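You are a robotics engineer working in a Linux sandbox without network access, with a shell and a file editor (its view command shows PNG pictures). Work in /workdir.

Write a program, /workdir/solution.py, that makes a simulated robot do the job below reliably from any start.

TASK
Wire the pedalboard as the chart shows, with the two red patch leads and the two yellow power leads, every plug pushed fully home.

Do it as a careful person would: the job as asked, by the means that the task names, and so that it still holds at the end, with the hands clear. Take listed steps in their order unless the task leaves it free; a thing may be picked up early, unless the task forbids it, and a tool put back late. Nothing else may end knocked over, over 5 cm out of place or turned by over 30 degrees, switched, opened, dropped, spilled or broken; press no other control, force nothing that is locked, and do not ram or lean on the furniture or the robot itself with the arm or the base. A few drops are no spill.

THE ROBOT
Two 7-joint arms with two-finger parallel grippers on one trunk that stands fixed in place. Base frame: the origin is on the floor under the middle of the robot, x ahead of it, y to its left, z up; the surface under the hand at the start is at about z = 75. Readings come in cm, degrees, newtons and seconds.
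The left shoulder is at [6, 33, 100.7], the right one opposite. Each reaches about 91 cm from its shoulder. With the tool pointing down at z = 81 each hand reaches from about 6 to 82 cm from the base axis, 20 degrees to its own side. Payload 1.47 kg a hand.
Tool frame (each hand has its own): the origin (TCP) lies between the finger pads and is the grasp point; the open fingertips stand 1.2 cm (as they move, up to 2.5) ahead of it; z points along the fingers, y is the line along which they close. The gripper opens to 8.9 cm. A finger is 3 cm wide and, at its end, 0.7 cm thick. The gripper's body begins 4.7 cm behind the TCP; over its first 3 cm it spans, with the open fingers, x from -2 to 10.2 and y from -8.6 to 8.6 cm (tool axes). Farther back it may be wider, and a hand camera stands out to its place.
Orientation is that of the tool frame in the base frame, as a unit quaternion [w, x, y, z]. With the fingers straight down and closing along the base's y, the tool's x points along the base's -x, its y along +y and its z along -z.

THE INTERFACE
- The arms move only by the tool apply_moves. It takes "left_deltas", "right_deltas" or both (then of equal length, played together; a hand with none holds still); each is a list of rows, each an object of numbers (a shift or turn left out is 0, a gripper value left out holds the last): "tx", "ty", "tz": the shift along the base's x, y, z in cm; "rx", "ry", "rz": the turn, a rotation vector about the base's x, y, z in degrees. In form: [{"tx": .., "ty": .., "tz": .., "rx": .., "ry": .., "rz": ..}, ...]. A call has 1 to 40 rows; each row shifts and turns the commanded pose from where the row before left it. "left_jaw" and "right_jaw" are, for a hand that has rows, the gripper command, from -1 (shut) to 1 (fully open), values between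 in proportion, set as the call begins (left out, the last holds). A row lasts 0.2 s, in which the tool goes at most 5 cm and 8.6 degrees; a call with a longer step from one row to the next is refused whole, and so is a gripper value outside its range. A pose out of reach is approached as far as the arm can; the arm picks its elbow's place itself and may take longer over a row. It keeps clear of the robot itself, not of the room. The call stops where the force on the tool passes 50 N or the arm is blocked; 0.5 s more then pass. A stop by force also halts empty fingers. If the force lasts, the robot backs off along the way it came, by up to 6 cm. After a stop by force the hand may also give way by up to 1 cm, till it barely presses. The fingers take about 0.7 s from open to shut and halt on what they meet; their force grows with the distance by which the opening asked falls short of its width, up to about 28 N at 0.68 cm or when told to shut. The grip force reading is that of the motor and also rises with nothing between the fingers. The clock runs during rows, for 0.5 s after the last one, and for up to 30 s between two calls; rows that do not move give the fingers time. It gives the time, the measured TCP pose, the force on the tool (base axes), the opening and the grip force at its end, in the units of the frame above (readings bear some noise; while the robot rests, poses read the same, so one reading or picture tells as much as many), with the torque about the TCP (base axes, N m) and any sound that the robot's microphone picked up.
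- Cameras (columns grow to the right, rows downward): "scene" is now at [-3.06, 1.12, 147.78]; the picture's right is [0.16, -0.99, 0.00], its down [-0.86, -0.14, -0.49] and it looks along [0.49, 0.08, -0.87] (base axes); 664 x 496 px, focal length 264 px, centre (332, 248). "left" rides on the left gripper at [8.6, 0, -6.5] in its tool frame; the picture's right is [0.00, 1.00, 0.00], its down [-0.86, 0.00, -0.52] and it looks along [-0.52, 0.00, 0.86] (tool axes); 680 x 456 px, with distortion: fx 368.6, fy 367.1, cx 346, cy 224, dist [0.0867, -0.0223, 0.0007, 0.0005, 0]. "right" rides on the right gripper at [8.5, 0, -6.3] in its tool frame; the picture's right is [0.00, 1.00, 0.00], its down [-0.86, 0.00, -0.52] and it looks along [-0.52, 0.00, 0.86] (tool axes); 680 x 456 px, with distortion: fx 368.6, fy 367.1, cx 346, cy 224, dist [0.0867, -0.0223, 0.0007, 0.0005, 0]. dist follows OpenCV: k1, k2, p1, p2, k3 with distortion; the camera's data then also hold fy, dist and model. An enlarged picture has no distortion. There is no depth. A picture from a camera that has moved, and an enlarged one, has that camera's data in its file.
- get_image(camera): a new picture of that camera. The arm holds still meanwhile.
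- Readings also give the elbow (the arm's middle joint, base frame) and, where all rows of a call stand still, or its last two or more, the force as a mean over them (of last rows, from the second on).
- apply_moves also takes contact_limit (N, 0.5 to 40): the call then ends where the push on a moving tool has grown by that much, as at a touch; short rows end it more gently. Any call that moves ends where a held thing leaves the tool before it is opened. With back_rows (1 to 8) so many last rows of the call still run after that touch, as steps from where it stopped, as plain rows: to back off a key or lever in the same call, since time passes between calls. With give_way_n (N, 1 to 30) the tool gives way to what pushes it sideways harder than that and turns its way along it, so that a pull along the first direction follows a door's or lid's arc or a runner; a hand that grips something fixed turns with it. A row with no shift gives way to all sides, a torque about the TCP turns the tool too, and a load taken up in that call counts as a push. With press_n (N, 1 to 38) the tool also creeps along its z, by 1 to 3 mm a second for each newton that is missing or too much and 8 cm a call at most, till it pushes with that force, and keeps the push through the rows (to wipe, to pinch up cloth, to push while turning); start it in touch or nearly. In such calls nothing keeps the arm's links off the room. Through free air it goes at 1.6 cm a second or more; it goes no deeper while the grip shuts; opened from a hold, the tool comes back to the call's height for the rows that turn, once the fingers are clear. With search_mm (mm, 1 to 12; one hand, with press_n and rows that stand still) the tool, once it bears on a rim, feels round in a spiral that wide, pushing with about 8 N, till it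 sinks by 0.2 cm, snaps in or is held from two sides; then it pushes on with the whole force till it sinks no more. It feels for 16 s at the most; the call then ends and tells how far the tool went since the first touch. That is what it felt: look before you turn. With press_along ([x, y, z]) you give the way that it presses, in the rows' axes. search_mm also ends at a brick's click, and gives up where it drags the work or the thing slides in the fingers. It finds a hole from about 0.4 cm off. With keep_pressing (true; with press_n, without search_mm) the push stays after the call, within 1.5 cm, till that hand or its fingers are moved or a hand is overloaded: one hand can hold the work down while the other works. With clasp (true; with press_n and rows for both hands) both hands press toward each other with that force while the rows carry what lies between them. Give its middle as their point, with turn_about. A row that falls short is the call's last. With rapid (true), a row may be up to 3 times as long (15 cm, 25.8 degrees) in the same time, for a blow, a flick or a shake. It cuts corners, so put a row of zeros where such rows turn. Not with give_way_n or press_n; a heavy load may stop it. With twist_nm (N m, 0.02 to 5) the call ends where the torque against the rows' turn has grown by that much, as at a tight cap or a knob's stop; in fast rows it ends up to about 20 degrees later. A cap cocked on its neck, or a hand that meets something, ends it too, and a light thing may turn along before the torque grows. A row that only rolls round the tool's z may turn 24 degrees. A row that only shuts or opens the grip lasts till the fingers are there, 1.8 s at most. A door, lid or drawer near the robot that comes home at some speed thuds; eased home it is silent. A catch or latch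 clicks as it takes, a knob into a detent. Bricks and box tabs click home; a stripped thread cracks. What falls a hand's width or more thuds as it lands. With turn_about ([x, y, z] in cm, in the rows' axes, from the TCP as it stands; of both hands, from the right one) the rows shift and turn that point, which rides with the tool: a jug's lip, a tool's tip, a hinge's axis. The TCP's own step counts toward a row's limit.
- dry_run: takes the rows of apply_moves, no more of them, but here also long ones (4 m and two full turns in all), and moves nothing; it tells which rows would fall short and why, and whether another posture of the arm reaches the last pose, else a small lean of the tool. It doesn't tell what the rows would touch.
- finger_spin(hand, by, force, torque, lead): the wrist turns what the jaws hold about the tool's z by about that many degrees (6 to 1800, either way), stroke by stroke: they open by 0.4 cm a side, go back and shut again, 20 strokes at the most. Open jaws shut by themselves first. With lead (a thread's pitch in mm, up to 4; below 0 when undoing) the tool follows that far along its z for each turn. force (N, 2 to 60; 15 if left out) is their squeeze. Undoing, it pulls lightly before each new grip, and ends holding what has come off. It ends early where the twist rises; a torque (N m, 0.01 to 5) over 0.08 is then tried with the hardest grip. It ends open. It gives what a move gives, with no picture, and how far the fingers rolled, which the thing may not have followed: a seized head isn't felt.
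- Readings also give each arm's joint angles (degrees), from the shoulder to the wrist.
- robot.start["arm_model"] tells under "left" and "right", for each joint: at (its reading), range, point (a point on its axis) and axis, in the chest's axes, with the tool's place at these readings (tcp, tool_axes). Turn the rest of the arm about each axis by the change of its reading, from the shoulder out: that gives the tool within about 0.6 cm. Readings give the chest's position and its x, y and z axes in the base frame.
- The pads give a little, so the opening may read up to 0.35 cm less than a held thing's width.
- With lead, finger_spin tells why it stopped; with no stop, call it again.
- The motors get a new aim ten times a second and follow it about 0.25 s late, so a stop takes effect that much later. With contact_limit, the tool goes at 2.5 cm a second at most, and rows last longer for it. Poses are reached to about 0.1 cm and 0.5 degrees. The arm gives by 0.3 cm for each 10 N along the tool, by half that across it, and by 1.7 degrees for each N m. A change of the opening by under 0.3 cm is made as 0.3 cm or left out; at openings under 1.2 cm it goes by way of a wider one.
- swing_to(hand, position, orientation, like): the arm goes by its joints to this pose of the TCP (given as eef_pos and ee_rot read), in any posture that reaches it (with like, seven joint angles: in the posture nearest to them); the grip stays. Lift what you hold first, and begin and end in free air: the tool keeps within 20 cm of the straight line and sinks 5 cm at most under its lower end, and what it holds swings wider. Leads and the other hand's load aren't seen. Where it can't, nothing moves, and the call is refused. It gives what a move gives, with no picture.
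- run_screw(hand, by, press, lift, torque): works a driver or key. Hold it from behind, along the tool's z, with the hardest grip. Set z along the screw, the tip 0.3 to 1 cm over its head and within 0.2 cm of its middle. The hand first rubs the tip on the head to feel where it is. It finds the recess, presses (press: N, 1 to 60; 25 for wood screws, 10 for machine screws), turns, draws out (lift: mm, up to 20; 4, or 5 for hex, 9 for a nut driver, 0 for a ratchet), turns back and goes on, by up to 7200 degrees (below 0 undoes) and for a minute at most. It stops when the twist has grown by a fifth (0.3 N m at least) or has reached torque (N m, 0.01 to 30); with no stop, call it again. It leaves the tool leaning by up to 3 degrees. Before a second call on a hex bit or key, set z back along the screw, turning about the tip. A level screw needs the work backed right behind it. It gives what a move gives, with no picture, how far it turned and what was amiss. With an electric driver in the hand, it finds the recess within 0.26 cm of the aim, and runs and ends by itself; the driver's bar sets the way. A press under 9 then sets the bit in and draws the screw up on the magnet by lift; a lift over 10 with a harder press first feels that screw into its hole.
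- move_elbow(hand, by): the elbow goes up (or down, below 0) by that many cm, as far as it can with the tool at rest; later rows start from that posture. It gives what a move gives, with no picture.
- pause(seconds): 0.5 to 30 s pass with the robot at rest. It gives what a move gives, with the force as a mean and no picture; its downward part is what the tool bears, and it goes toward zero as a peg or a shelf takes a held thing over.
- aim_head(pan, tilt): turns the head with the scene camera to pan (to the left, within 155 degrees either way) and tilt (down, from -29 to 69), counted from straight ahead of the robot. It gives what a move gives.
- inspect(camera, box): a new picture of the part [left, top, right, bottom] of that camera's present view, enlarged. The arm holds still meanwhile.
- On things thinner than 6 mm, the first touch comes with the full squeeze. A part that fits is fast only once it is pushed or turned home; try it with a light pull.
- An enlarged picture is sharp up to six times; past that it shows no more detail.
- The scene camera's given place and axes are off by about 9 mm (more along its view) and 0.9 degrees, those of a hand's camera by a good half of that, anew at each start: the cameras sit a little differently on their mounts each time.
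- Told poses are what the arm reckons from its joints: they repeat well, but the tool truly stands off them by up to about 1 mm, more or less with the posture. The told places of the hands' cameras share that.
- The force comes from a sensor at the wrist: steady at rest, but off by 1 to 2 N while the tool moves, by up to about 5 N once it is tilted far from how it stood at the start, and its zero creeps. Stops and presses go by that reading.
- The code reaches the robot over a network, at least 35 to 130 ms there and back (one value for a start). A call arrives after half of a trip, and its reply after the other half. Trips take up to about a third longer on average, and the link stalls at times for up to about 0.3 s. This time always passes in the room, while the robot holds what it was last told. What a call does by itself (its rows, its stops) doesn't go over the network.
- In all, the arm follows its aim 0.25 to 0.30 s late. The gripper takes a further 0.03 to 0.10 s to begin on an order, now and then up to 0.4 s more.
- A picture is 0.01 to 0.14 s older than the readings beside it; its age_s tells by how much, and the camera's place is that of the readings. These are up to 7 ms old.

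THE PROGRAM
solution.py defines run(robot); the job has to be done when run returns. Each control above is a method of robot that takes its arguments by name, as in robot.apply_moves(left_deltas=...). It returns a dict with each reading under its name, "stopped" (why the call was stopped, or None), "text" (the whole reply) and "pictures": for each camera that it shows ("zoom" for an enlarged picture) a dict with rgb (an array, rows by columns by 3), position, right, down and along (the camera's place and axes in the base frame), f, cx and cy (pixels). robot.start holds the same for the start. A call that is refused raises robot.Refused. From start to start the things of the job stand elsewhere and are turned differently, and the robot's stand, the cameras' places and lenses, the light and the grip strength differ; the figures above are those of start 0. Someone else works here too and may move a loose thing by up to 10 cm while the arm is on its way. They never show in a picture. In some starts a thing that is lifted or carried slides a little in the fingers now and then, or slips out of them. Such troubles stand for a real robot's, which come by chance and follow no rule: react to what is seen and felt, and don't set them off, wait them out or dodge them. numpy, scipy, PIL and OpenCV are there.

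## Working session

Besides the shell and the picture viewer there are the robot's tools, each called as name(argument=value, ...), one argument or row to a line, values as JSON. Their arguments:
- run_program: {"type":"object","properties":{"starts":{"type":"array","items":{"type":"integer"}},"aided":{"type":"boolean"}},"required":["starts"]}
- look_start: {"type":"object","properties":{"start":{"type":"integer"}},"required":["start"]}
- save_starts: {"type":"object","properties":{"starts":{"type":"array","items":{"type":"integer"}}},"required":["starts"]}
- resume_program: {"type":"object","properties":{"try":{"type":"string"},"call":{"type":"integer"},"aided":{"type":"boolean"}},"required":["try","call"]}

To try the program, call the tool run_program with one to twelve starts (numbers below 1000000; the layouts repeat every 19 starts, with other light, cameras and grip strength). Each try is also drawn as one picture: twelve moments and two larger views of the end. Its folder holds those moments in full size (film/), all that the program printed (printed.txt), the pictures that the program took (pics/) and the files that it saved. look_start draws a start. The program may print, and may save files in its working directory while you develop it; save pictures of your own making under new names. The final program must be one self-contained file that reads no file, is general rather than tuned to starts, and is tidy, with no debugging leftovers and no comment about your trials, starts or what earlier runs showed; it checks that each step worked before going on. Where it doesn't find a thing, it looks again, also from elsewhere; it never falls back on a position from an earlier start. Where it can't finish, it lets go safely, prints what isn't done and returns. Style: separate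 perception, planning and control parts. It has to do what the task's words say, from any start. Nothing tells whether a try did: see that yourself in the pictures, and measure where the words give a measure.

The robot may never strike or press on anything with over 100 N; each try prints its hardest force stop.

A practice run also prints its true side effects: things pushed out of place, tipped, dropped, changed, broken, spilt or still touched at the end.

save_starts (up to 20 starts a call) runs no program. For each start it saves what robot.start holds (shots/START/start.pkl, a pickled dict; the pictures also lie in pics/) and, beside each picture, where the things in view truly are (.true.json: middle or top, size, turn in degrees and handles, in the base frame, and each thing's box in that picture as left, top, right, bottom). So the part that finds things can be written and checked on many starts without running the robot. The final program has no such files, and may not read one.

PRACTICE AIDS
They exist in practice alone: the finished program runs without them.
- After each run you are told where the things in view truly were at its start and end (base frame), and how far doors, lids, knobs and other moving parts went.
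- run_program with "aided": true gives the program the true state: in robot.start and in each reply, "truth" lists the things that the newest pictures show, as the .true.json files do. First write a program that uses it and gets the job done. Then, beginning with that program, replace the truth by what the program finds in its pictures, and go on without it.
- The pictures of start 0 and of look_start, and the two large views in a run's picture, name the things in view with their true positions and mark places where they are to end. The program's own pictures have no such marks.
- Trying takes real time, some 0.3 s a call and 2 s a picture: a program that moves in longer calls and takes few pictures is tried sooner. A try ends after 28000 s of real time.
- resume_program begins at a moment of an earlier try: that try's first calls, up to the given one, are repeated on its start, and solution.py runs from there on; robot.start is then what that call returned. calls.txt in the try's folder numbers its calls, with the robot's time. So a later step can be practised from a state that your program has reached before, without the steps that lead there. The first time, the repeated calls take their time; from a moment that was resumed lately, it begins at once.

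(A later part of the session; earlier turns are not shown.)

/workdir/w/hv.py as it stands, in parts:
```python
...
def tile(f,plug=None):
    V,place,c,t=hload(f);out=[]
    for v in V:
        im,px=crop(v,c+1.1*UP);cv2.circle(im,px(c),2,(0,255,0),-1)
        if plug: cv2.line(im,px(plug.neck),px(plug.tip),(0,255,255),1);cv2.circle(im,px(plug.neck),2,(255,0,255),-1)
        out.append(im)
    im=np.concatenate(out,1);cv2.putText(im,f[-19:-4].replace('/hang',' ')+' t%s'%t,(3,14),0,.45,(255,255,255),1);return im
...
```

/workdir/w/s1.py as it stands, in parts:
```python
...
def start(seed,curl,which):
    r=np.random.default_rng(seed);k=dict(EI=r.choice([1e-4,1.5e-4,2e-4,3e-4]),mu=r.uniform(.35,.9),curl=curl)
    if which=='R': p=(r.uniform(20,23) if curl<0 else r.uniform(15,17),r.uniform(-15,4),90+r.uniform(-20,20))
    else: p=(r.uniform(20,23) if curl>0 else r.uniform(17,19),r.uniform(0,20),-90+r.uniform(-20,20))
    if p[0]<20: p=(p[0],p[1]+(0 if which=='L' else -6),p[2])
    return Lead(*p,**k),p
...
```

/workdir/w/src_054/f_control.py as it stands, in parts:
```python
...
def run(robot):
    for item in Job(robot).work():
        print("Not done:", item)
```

View /workdir/w/t055b.png

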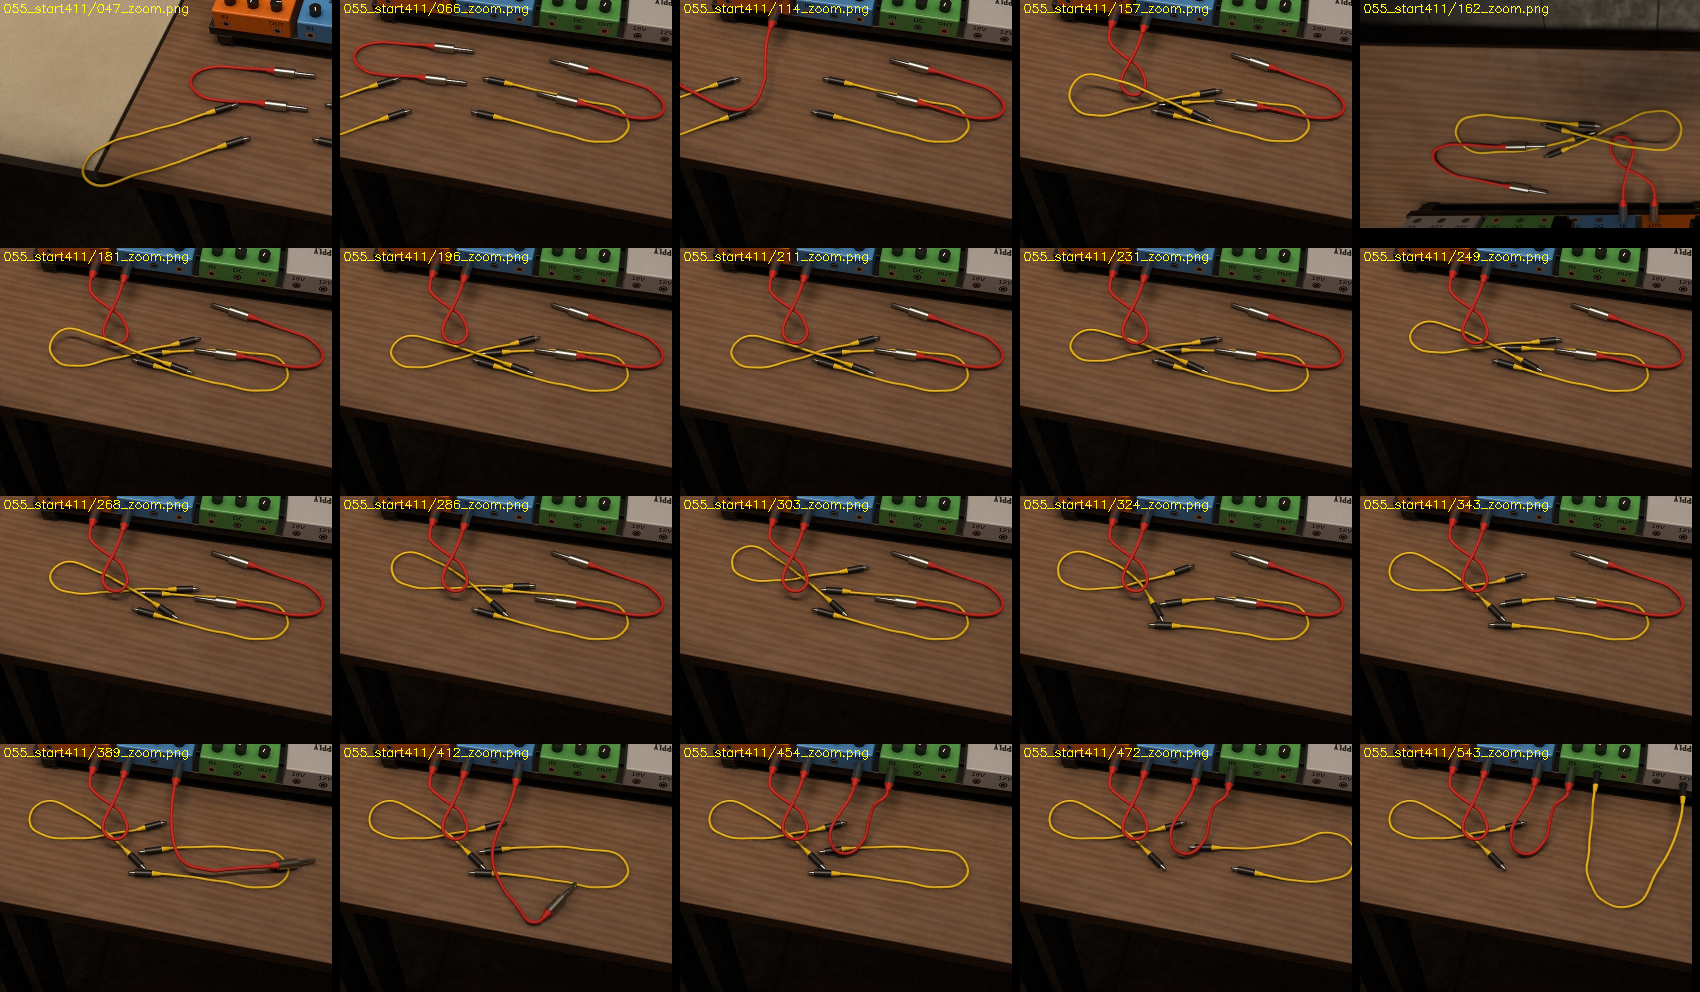

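```bash
cd /workdir && cat > w/regrasp.py <<'E'
import glob,os,subprocess,re
out=[]
for d in sorted(glob.glob('runs/055_start*')):
    fs=sorted(glob.glob(d+'/pics/*.png'))
    s=''.join({'zoom':'z','left':'L','right':'R','scene':'S'}[f.split('_')[-1][:-4]] for f in fs)
    for m in re.finditer(r'(?<=zzz)[LR]zzz(?=[LR])',s):
        i=m.start()
        if i<20: continue
        n=[int(os.path.basename(f)[:3]) for f in fs[i:i+2]]
        print(d,os.path.basename(fs[i]),'calls till next survey',n[1]-n[0])
        out+= [fs[i-3],fs[i+1]]
subprocess.run(['python','w/tile.py','w/t055c.png','4','0.6']+out+['runs/055_start411/pics/403_zoom.png'])
E
python w/regrasp.py; sed -n 288,305p runs/055_start411/calls.txt | cut -c1-60 | tr '\n' ';'; echo; sed -n 350,368p runs/055_start411/calls.txt | cut -c1-60| tr '\n' ';'; grep -n "def " src/f_control.py | head -80
```

```text
runs/055_start409 165_left.png calls till next survey 13
runs/055_start411 330_right.png calls till next survey 13
runs/055_start412 162_right.png calls till next survey 16
runs/055_start415 165_left.png calls till next survey 13
runs/055_start416 207_left.png calls till next survey 12
runs/055_start417 163_left.png calls till next survey 13
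runs/055_start419 164_right.png calls till next survey 13
runs/055_start420 209_right.png calls till next survey 13
runs/055_start420 228_right.png calls till next survey 12
288 560.7 s dry_run;289 562.1 s apply_moves;290 566.6 s apply_moves;291 566.6 s get_image;292 567.9 s apply_moves;293 570.7 s apply_moves;294 571.7 s apply_moves;295 575.1 s apply_moves;296 576.6 s apply_moves;297 578.4 s apply_moves;298 579.8 s apply_moves;299 582.0 s apply_moves;300 583.7 s apply_moves;301 586.9 s apply_moves;302 591.5 s apply_moves;303 591.6 s inspect;304 591.7 s inspect;305 591.8 s inspect;
350 690.2 s apply_moves;351 694.2 s apply_moves;352 694.3 s get_image;353 695.4 s apply_moves;354 698.3 s apply_moves;355 701.7 s apply_moves;356 703.1 s apply_moves;357 719.7 s apply_moves;358 725.1 s apply_moves;359 725.2 s inspect;360 742.6 s apply_moves;361 744.1 s apply_moves;362 746.3 s apply_moves;363 747.7 s apply_moves;364 751.0 s apply_moves;365 754.8 s apply_moves;366 760.4 s apply_moves;367 760.5 s inspect;368 760.6 s inspect;16:    def __init__(self, robot):
21:    def pose(self, hand):
28:    def force(self, hand):
31:    def width(self, hand):
34:    def rows(self, ways, shift, turn):
51:    def row(shift=(0, 0, 0), spin=(0, 0, 0)):
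54:    def play(self, rows, **options):
63:    def move(self, hand, *poses, speed=20.0, **options):
66:    def nudge(self, hand, shift):
69:    def settle(self, hand, pose, **options):
80:    def carry(self, ways):
87:    def search(self, hand, direction):
93:    def set_fingers(self, hand, width):
97:    def reaches(self, hand, poses):
104:    def park(self, hand):
118:    def __init__(self, arms):
124:    def look(self, camera):
128:    def lens(self, camera):
137:    def zoom(self, camera, points):
142:    def zoom_on(self, camera, u_range, v_range, h_range):
145:    def front_views(self):
148:    def table_views(self, camera):
151:    def seek_board(self):
161:    def read_chart(self):
168:    def picture_sockets(self):
184:    def calibrate(self, pictures, table):
190:    def track_board(self, views, slacks=(0.6,)):
198:    def survey(self, known):
208:    def glance(self, camera, known, proud):
212:    def hanging_plug(self, hand, place):
223:    def held_plug(self, hand, expected, socket):
242:    def __init__(self, arms, eyes):
248:    def holds(self, hand):
252:    def come_down(self, hand, pose, slack):
264:    def slide_in(self, hand, landing, pose):
270:    def feel_table(self, hand, pose):
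280:    def look_closely(self, hand, plug):
288:    def shut_on(self, hand, plug):
295:    def take(self, grasp):
315:    def catch(self, hand, place):
325:    def spread_ways(self, place):
328:    def hang(self, hand, place):
338:    def take_far_end(self, hand, place):
358:    def depth(self, hand, socket):
363:    def push_home(self, hand, socket):
388:    def sticks(self, hand, slack):
398:    def unplug(self, hand, socket):
414:    def bring(self, hand, socket):
423:    def plug_in(self, hand, socket):
440:    def let_go(self, hand):
457:    def __init__(self, robot):
466:    def prepare(self):
478:    def park(self):
483:    def feasible(self, grasp, way=()):
487:    def put_down(self, survey, lead, wired, which):
498:    def wire(self, survey, step, wired):
516:    def carry_out(self, survey, step):
535:    def unseated(self, survey):
541:    def look_round(self):
554:    def advance(self, survey):
566:    def work(self):
585:def run(robot):
```

View /workdir/w/t055c.png

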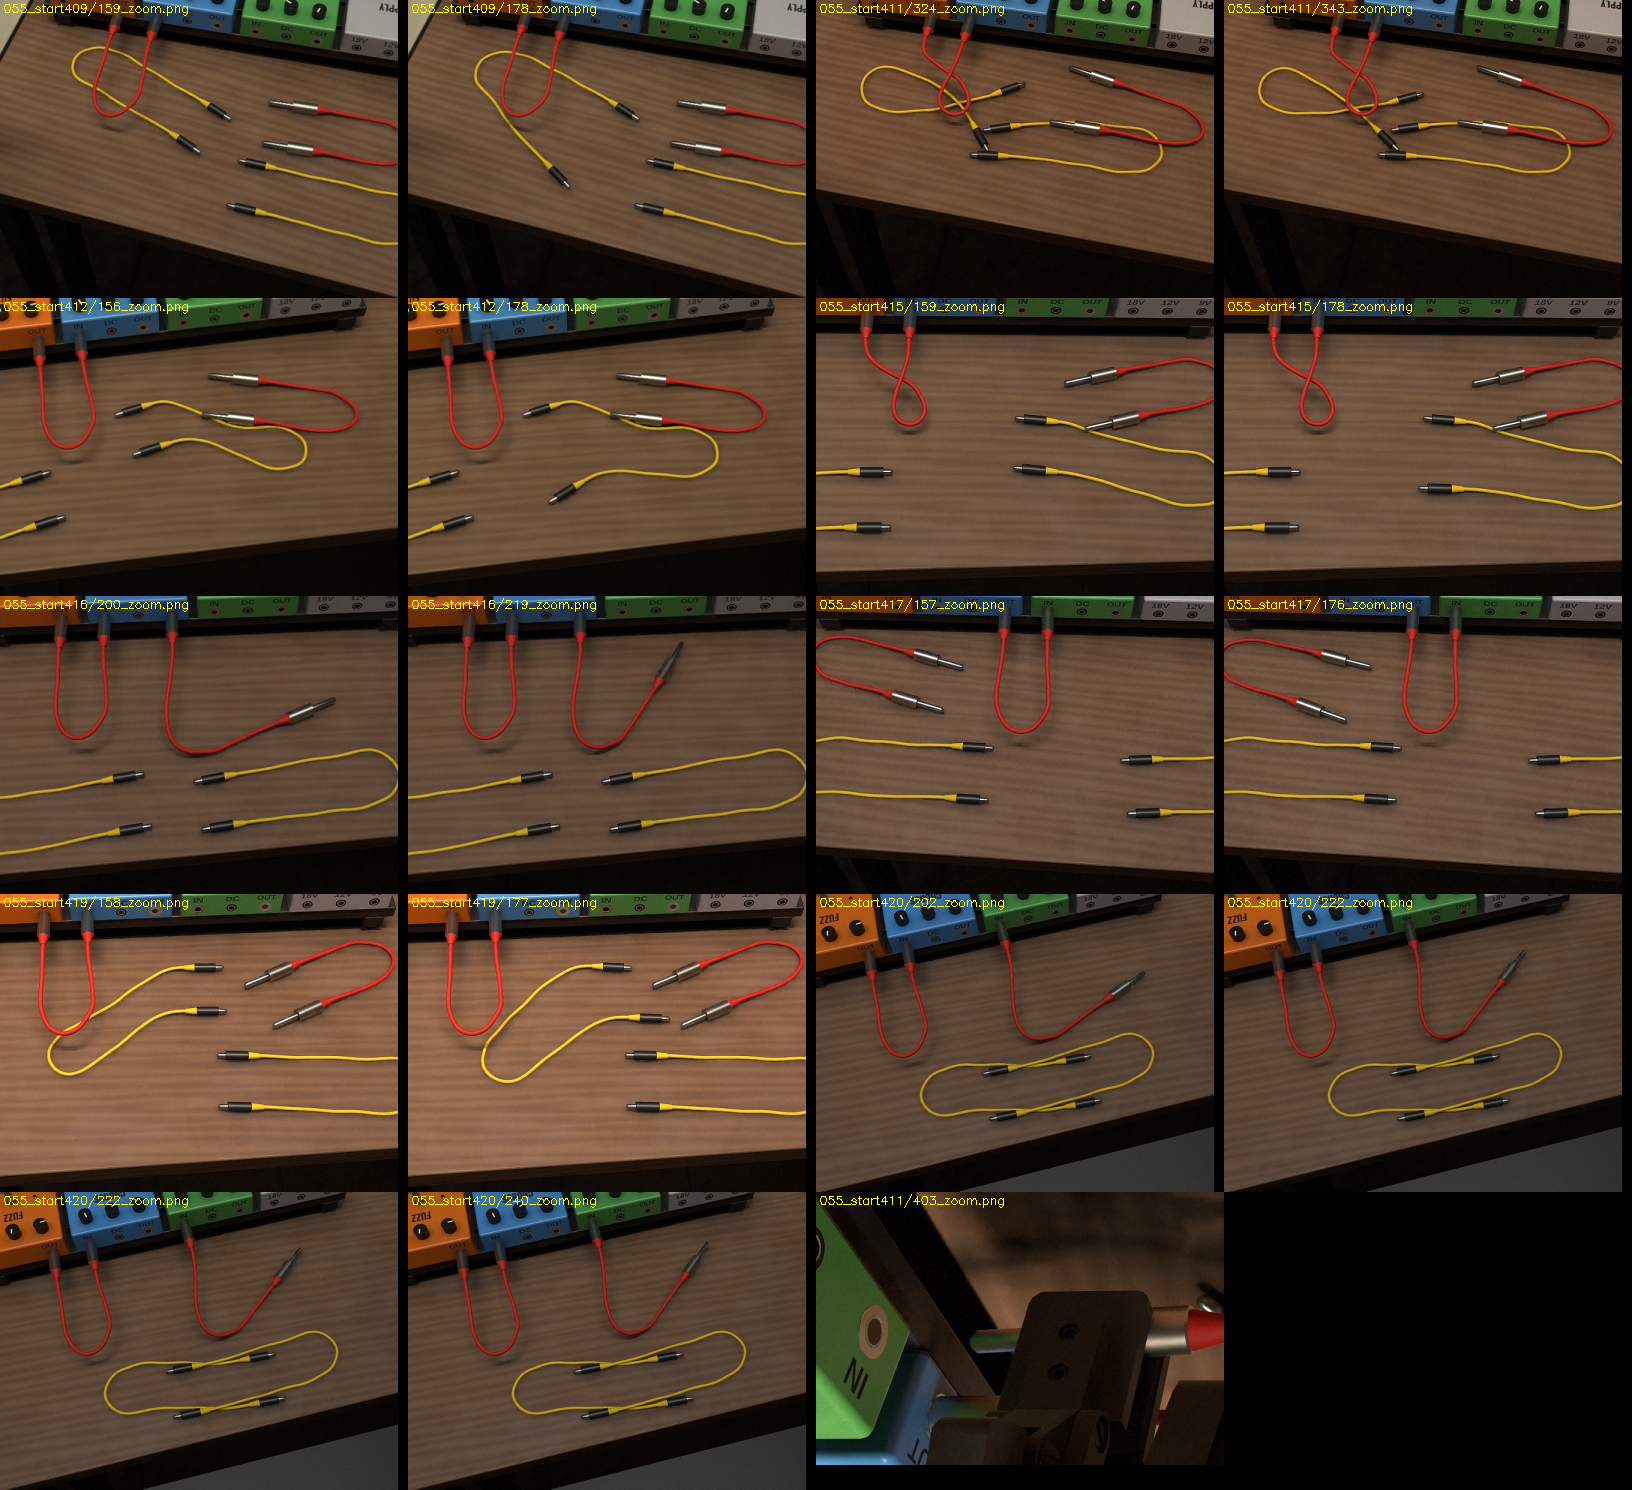

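```bash
cd /workdir && cmp solution.py runs/055_start409/solution.py && echo same; grep -n "^import\|^from" solution.py; grep -n -i "start [0-9]\|layout\|trial\|earlier run\|TODO\|np.load\|np.save\|imread\|print(" solution.py; sed -n 1,20p solution.py; tail -45 solution.py
```

```text
same
6:import itertools
7:from contextlib import suppress
8:from dataclasses import astuple, dataclass, replace
9:from functools import cached_property
11:import cv2
12:import numpy as np
13:from scipy import ndimage, optimize
14:from scipy.spatial.transform import Rotation
1444:def wait_cost(link, todo):
1448:               for other in todo if span(other) < span(link) - 1)
1451:def haul_cost(survey, lead, link, todo):
1458:             for second in todo if second != link and SOCKETS[second[0]][1] is lead.kind]
1481:    todo, begun = open_links(survey, links), any(len(lead.sockets) == 1 for lead in survey.leads)
1482:    for lead, link in itertools.product(survey.leads, todo):
1486:        choice = (wait_cost(link, todo) + haul_cost(survey, lead, link, todo)
1588:    todo, begun = open_links(survey, links), any(len(lead.sockets) == 1 for lead in survey.leads)
1590:        if lead.sockets or not any(SOCKETS[link[0]][1] is lead.kind for link in todo):
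1593:        loops = [point for link in todo if SOCKETS[link[0]][1] is JACK and lead.kind is POWER
2234:        print("Not done:", item)
"""Wire a pedalboard as its chart shows, with two red patch leads and two yellow power leads.

The file has four parts: geometry, perception (pictures to facts), planning (facts to the next
step) and control (steps to motions). Lengths are in cm, angles in degrees, forces in newtons.
"""
import itertools
from contextlib import suppress
from dataclasses import astuple, dataclass, replace
from functools import cached_property

import cv2
import numpy as np
from scipy import ndimage, optimize
from scipy.spatial.transform import Rotation

# ======================================================================================
# Geometry: the parts of the job, frames and cameras
# ======================================================================================

UP = np.array([0.0, 0.0, 1.0])
        survey = self.eyes.survey(self.known)
        for hand in HANDS:
            if survey.missing:
                with suppress(*self.troubles):
                    self.arms.move(hand, overview_pose(survey.board, hand))
                    survey = min(survey, self.eyes.glance(hand, self.known, survey.proud),
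                                 key=lambda each: each.missing)
                self.park()
        self.known = survey.leads
        return survey

    def advance(self, survey):
        """Take the best step that the arms can make; False where there is none."""
        steps = next_steps(survey, self.links, self.unseated(survey), self.taken)
        step = next((step for step in steps[:40] if self.feasible(step.grasp, step.way)), None)
        if step:
            self.taken.append(step)
            with suppress(*self.troubles):
                self.carry_out(survey, step)
            for hand in list(self.hands.held):
                self.hands.let_go(hand)
        return step is not None

    def work(self):
        """Do the job, and give what is left undone."""
        undone, idle = ["the board and its chart weren't made out"], 0
        while idle < 4:
            idle += 1
            with suppress(*self.troubles):
                if not self.links:
                    self.prepare()
                survey = self.look_round()
                undone = [f"no lead joins {a} and {b}" for a, b in open_links(survey, self.links)]
                undone += [f"the plug in {name} isn't fully home" for name in self.unseated(survey)]
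                if not undone or len(self.taken) == MOST_STEPS:
                    break
                if self.advance(survey) or (idle > 1 and self.advance(without_loops(survey))):
                    idle = 0
            self.park()
        return undone


def run(robot):
    for item in Job(robot).work():
        print("Not done:", item)
```

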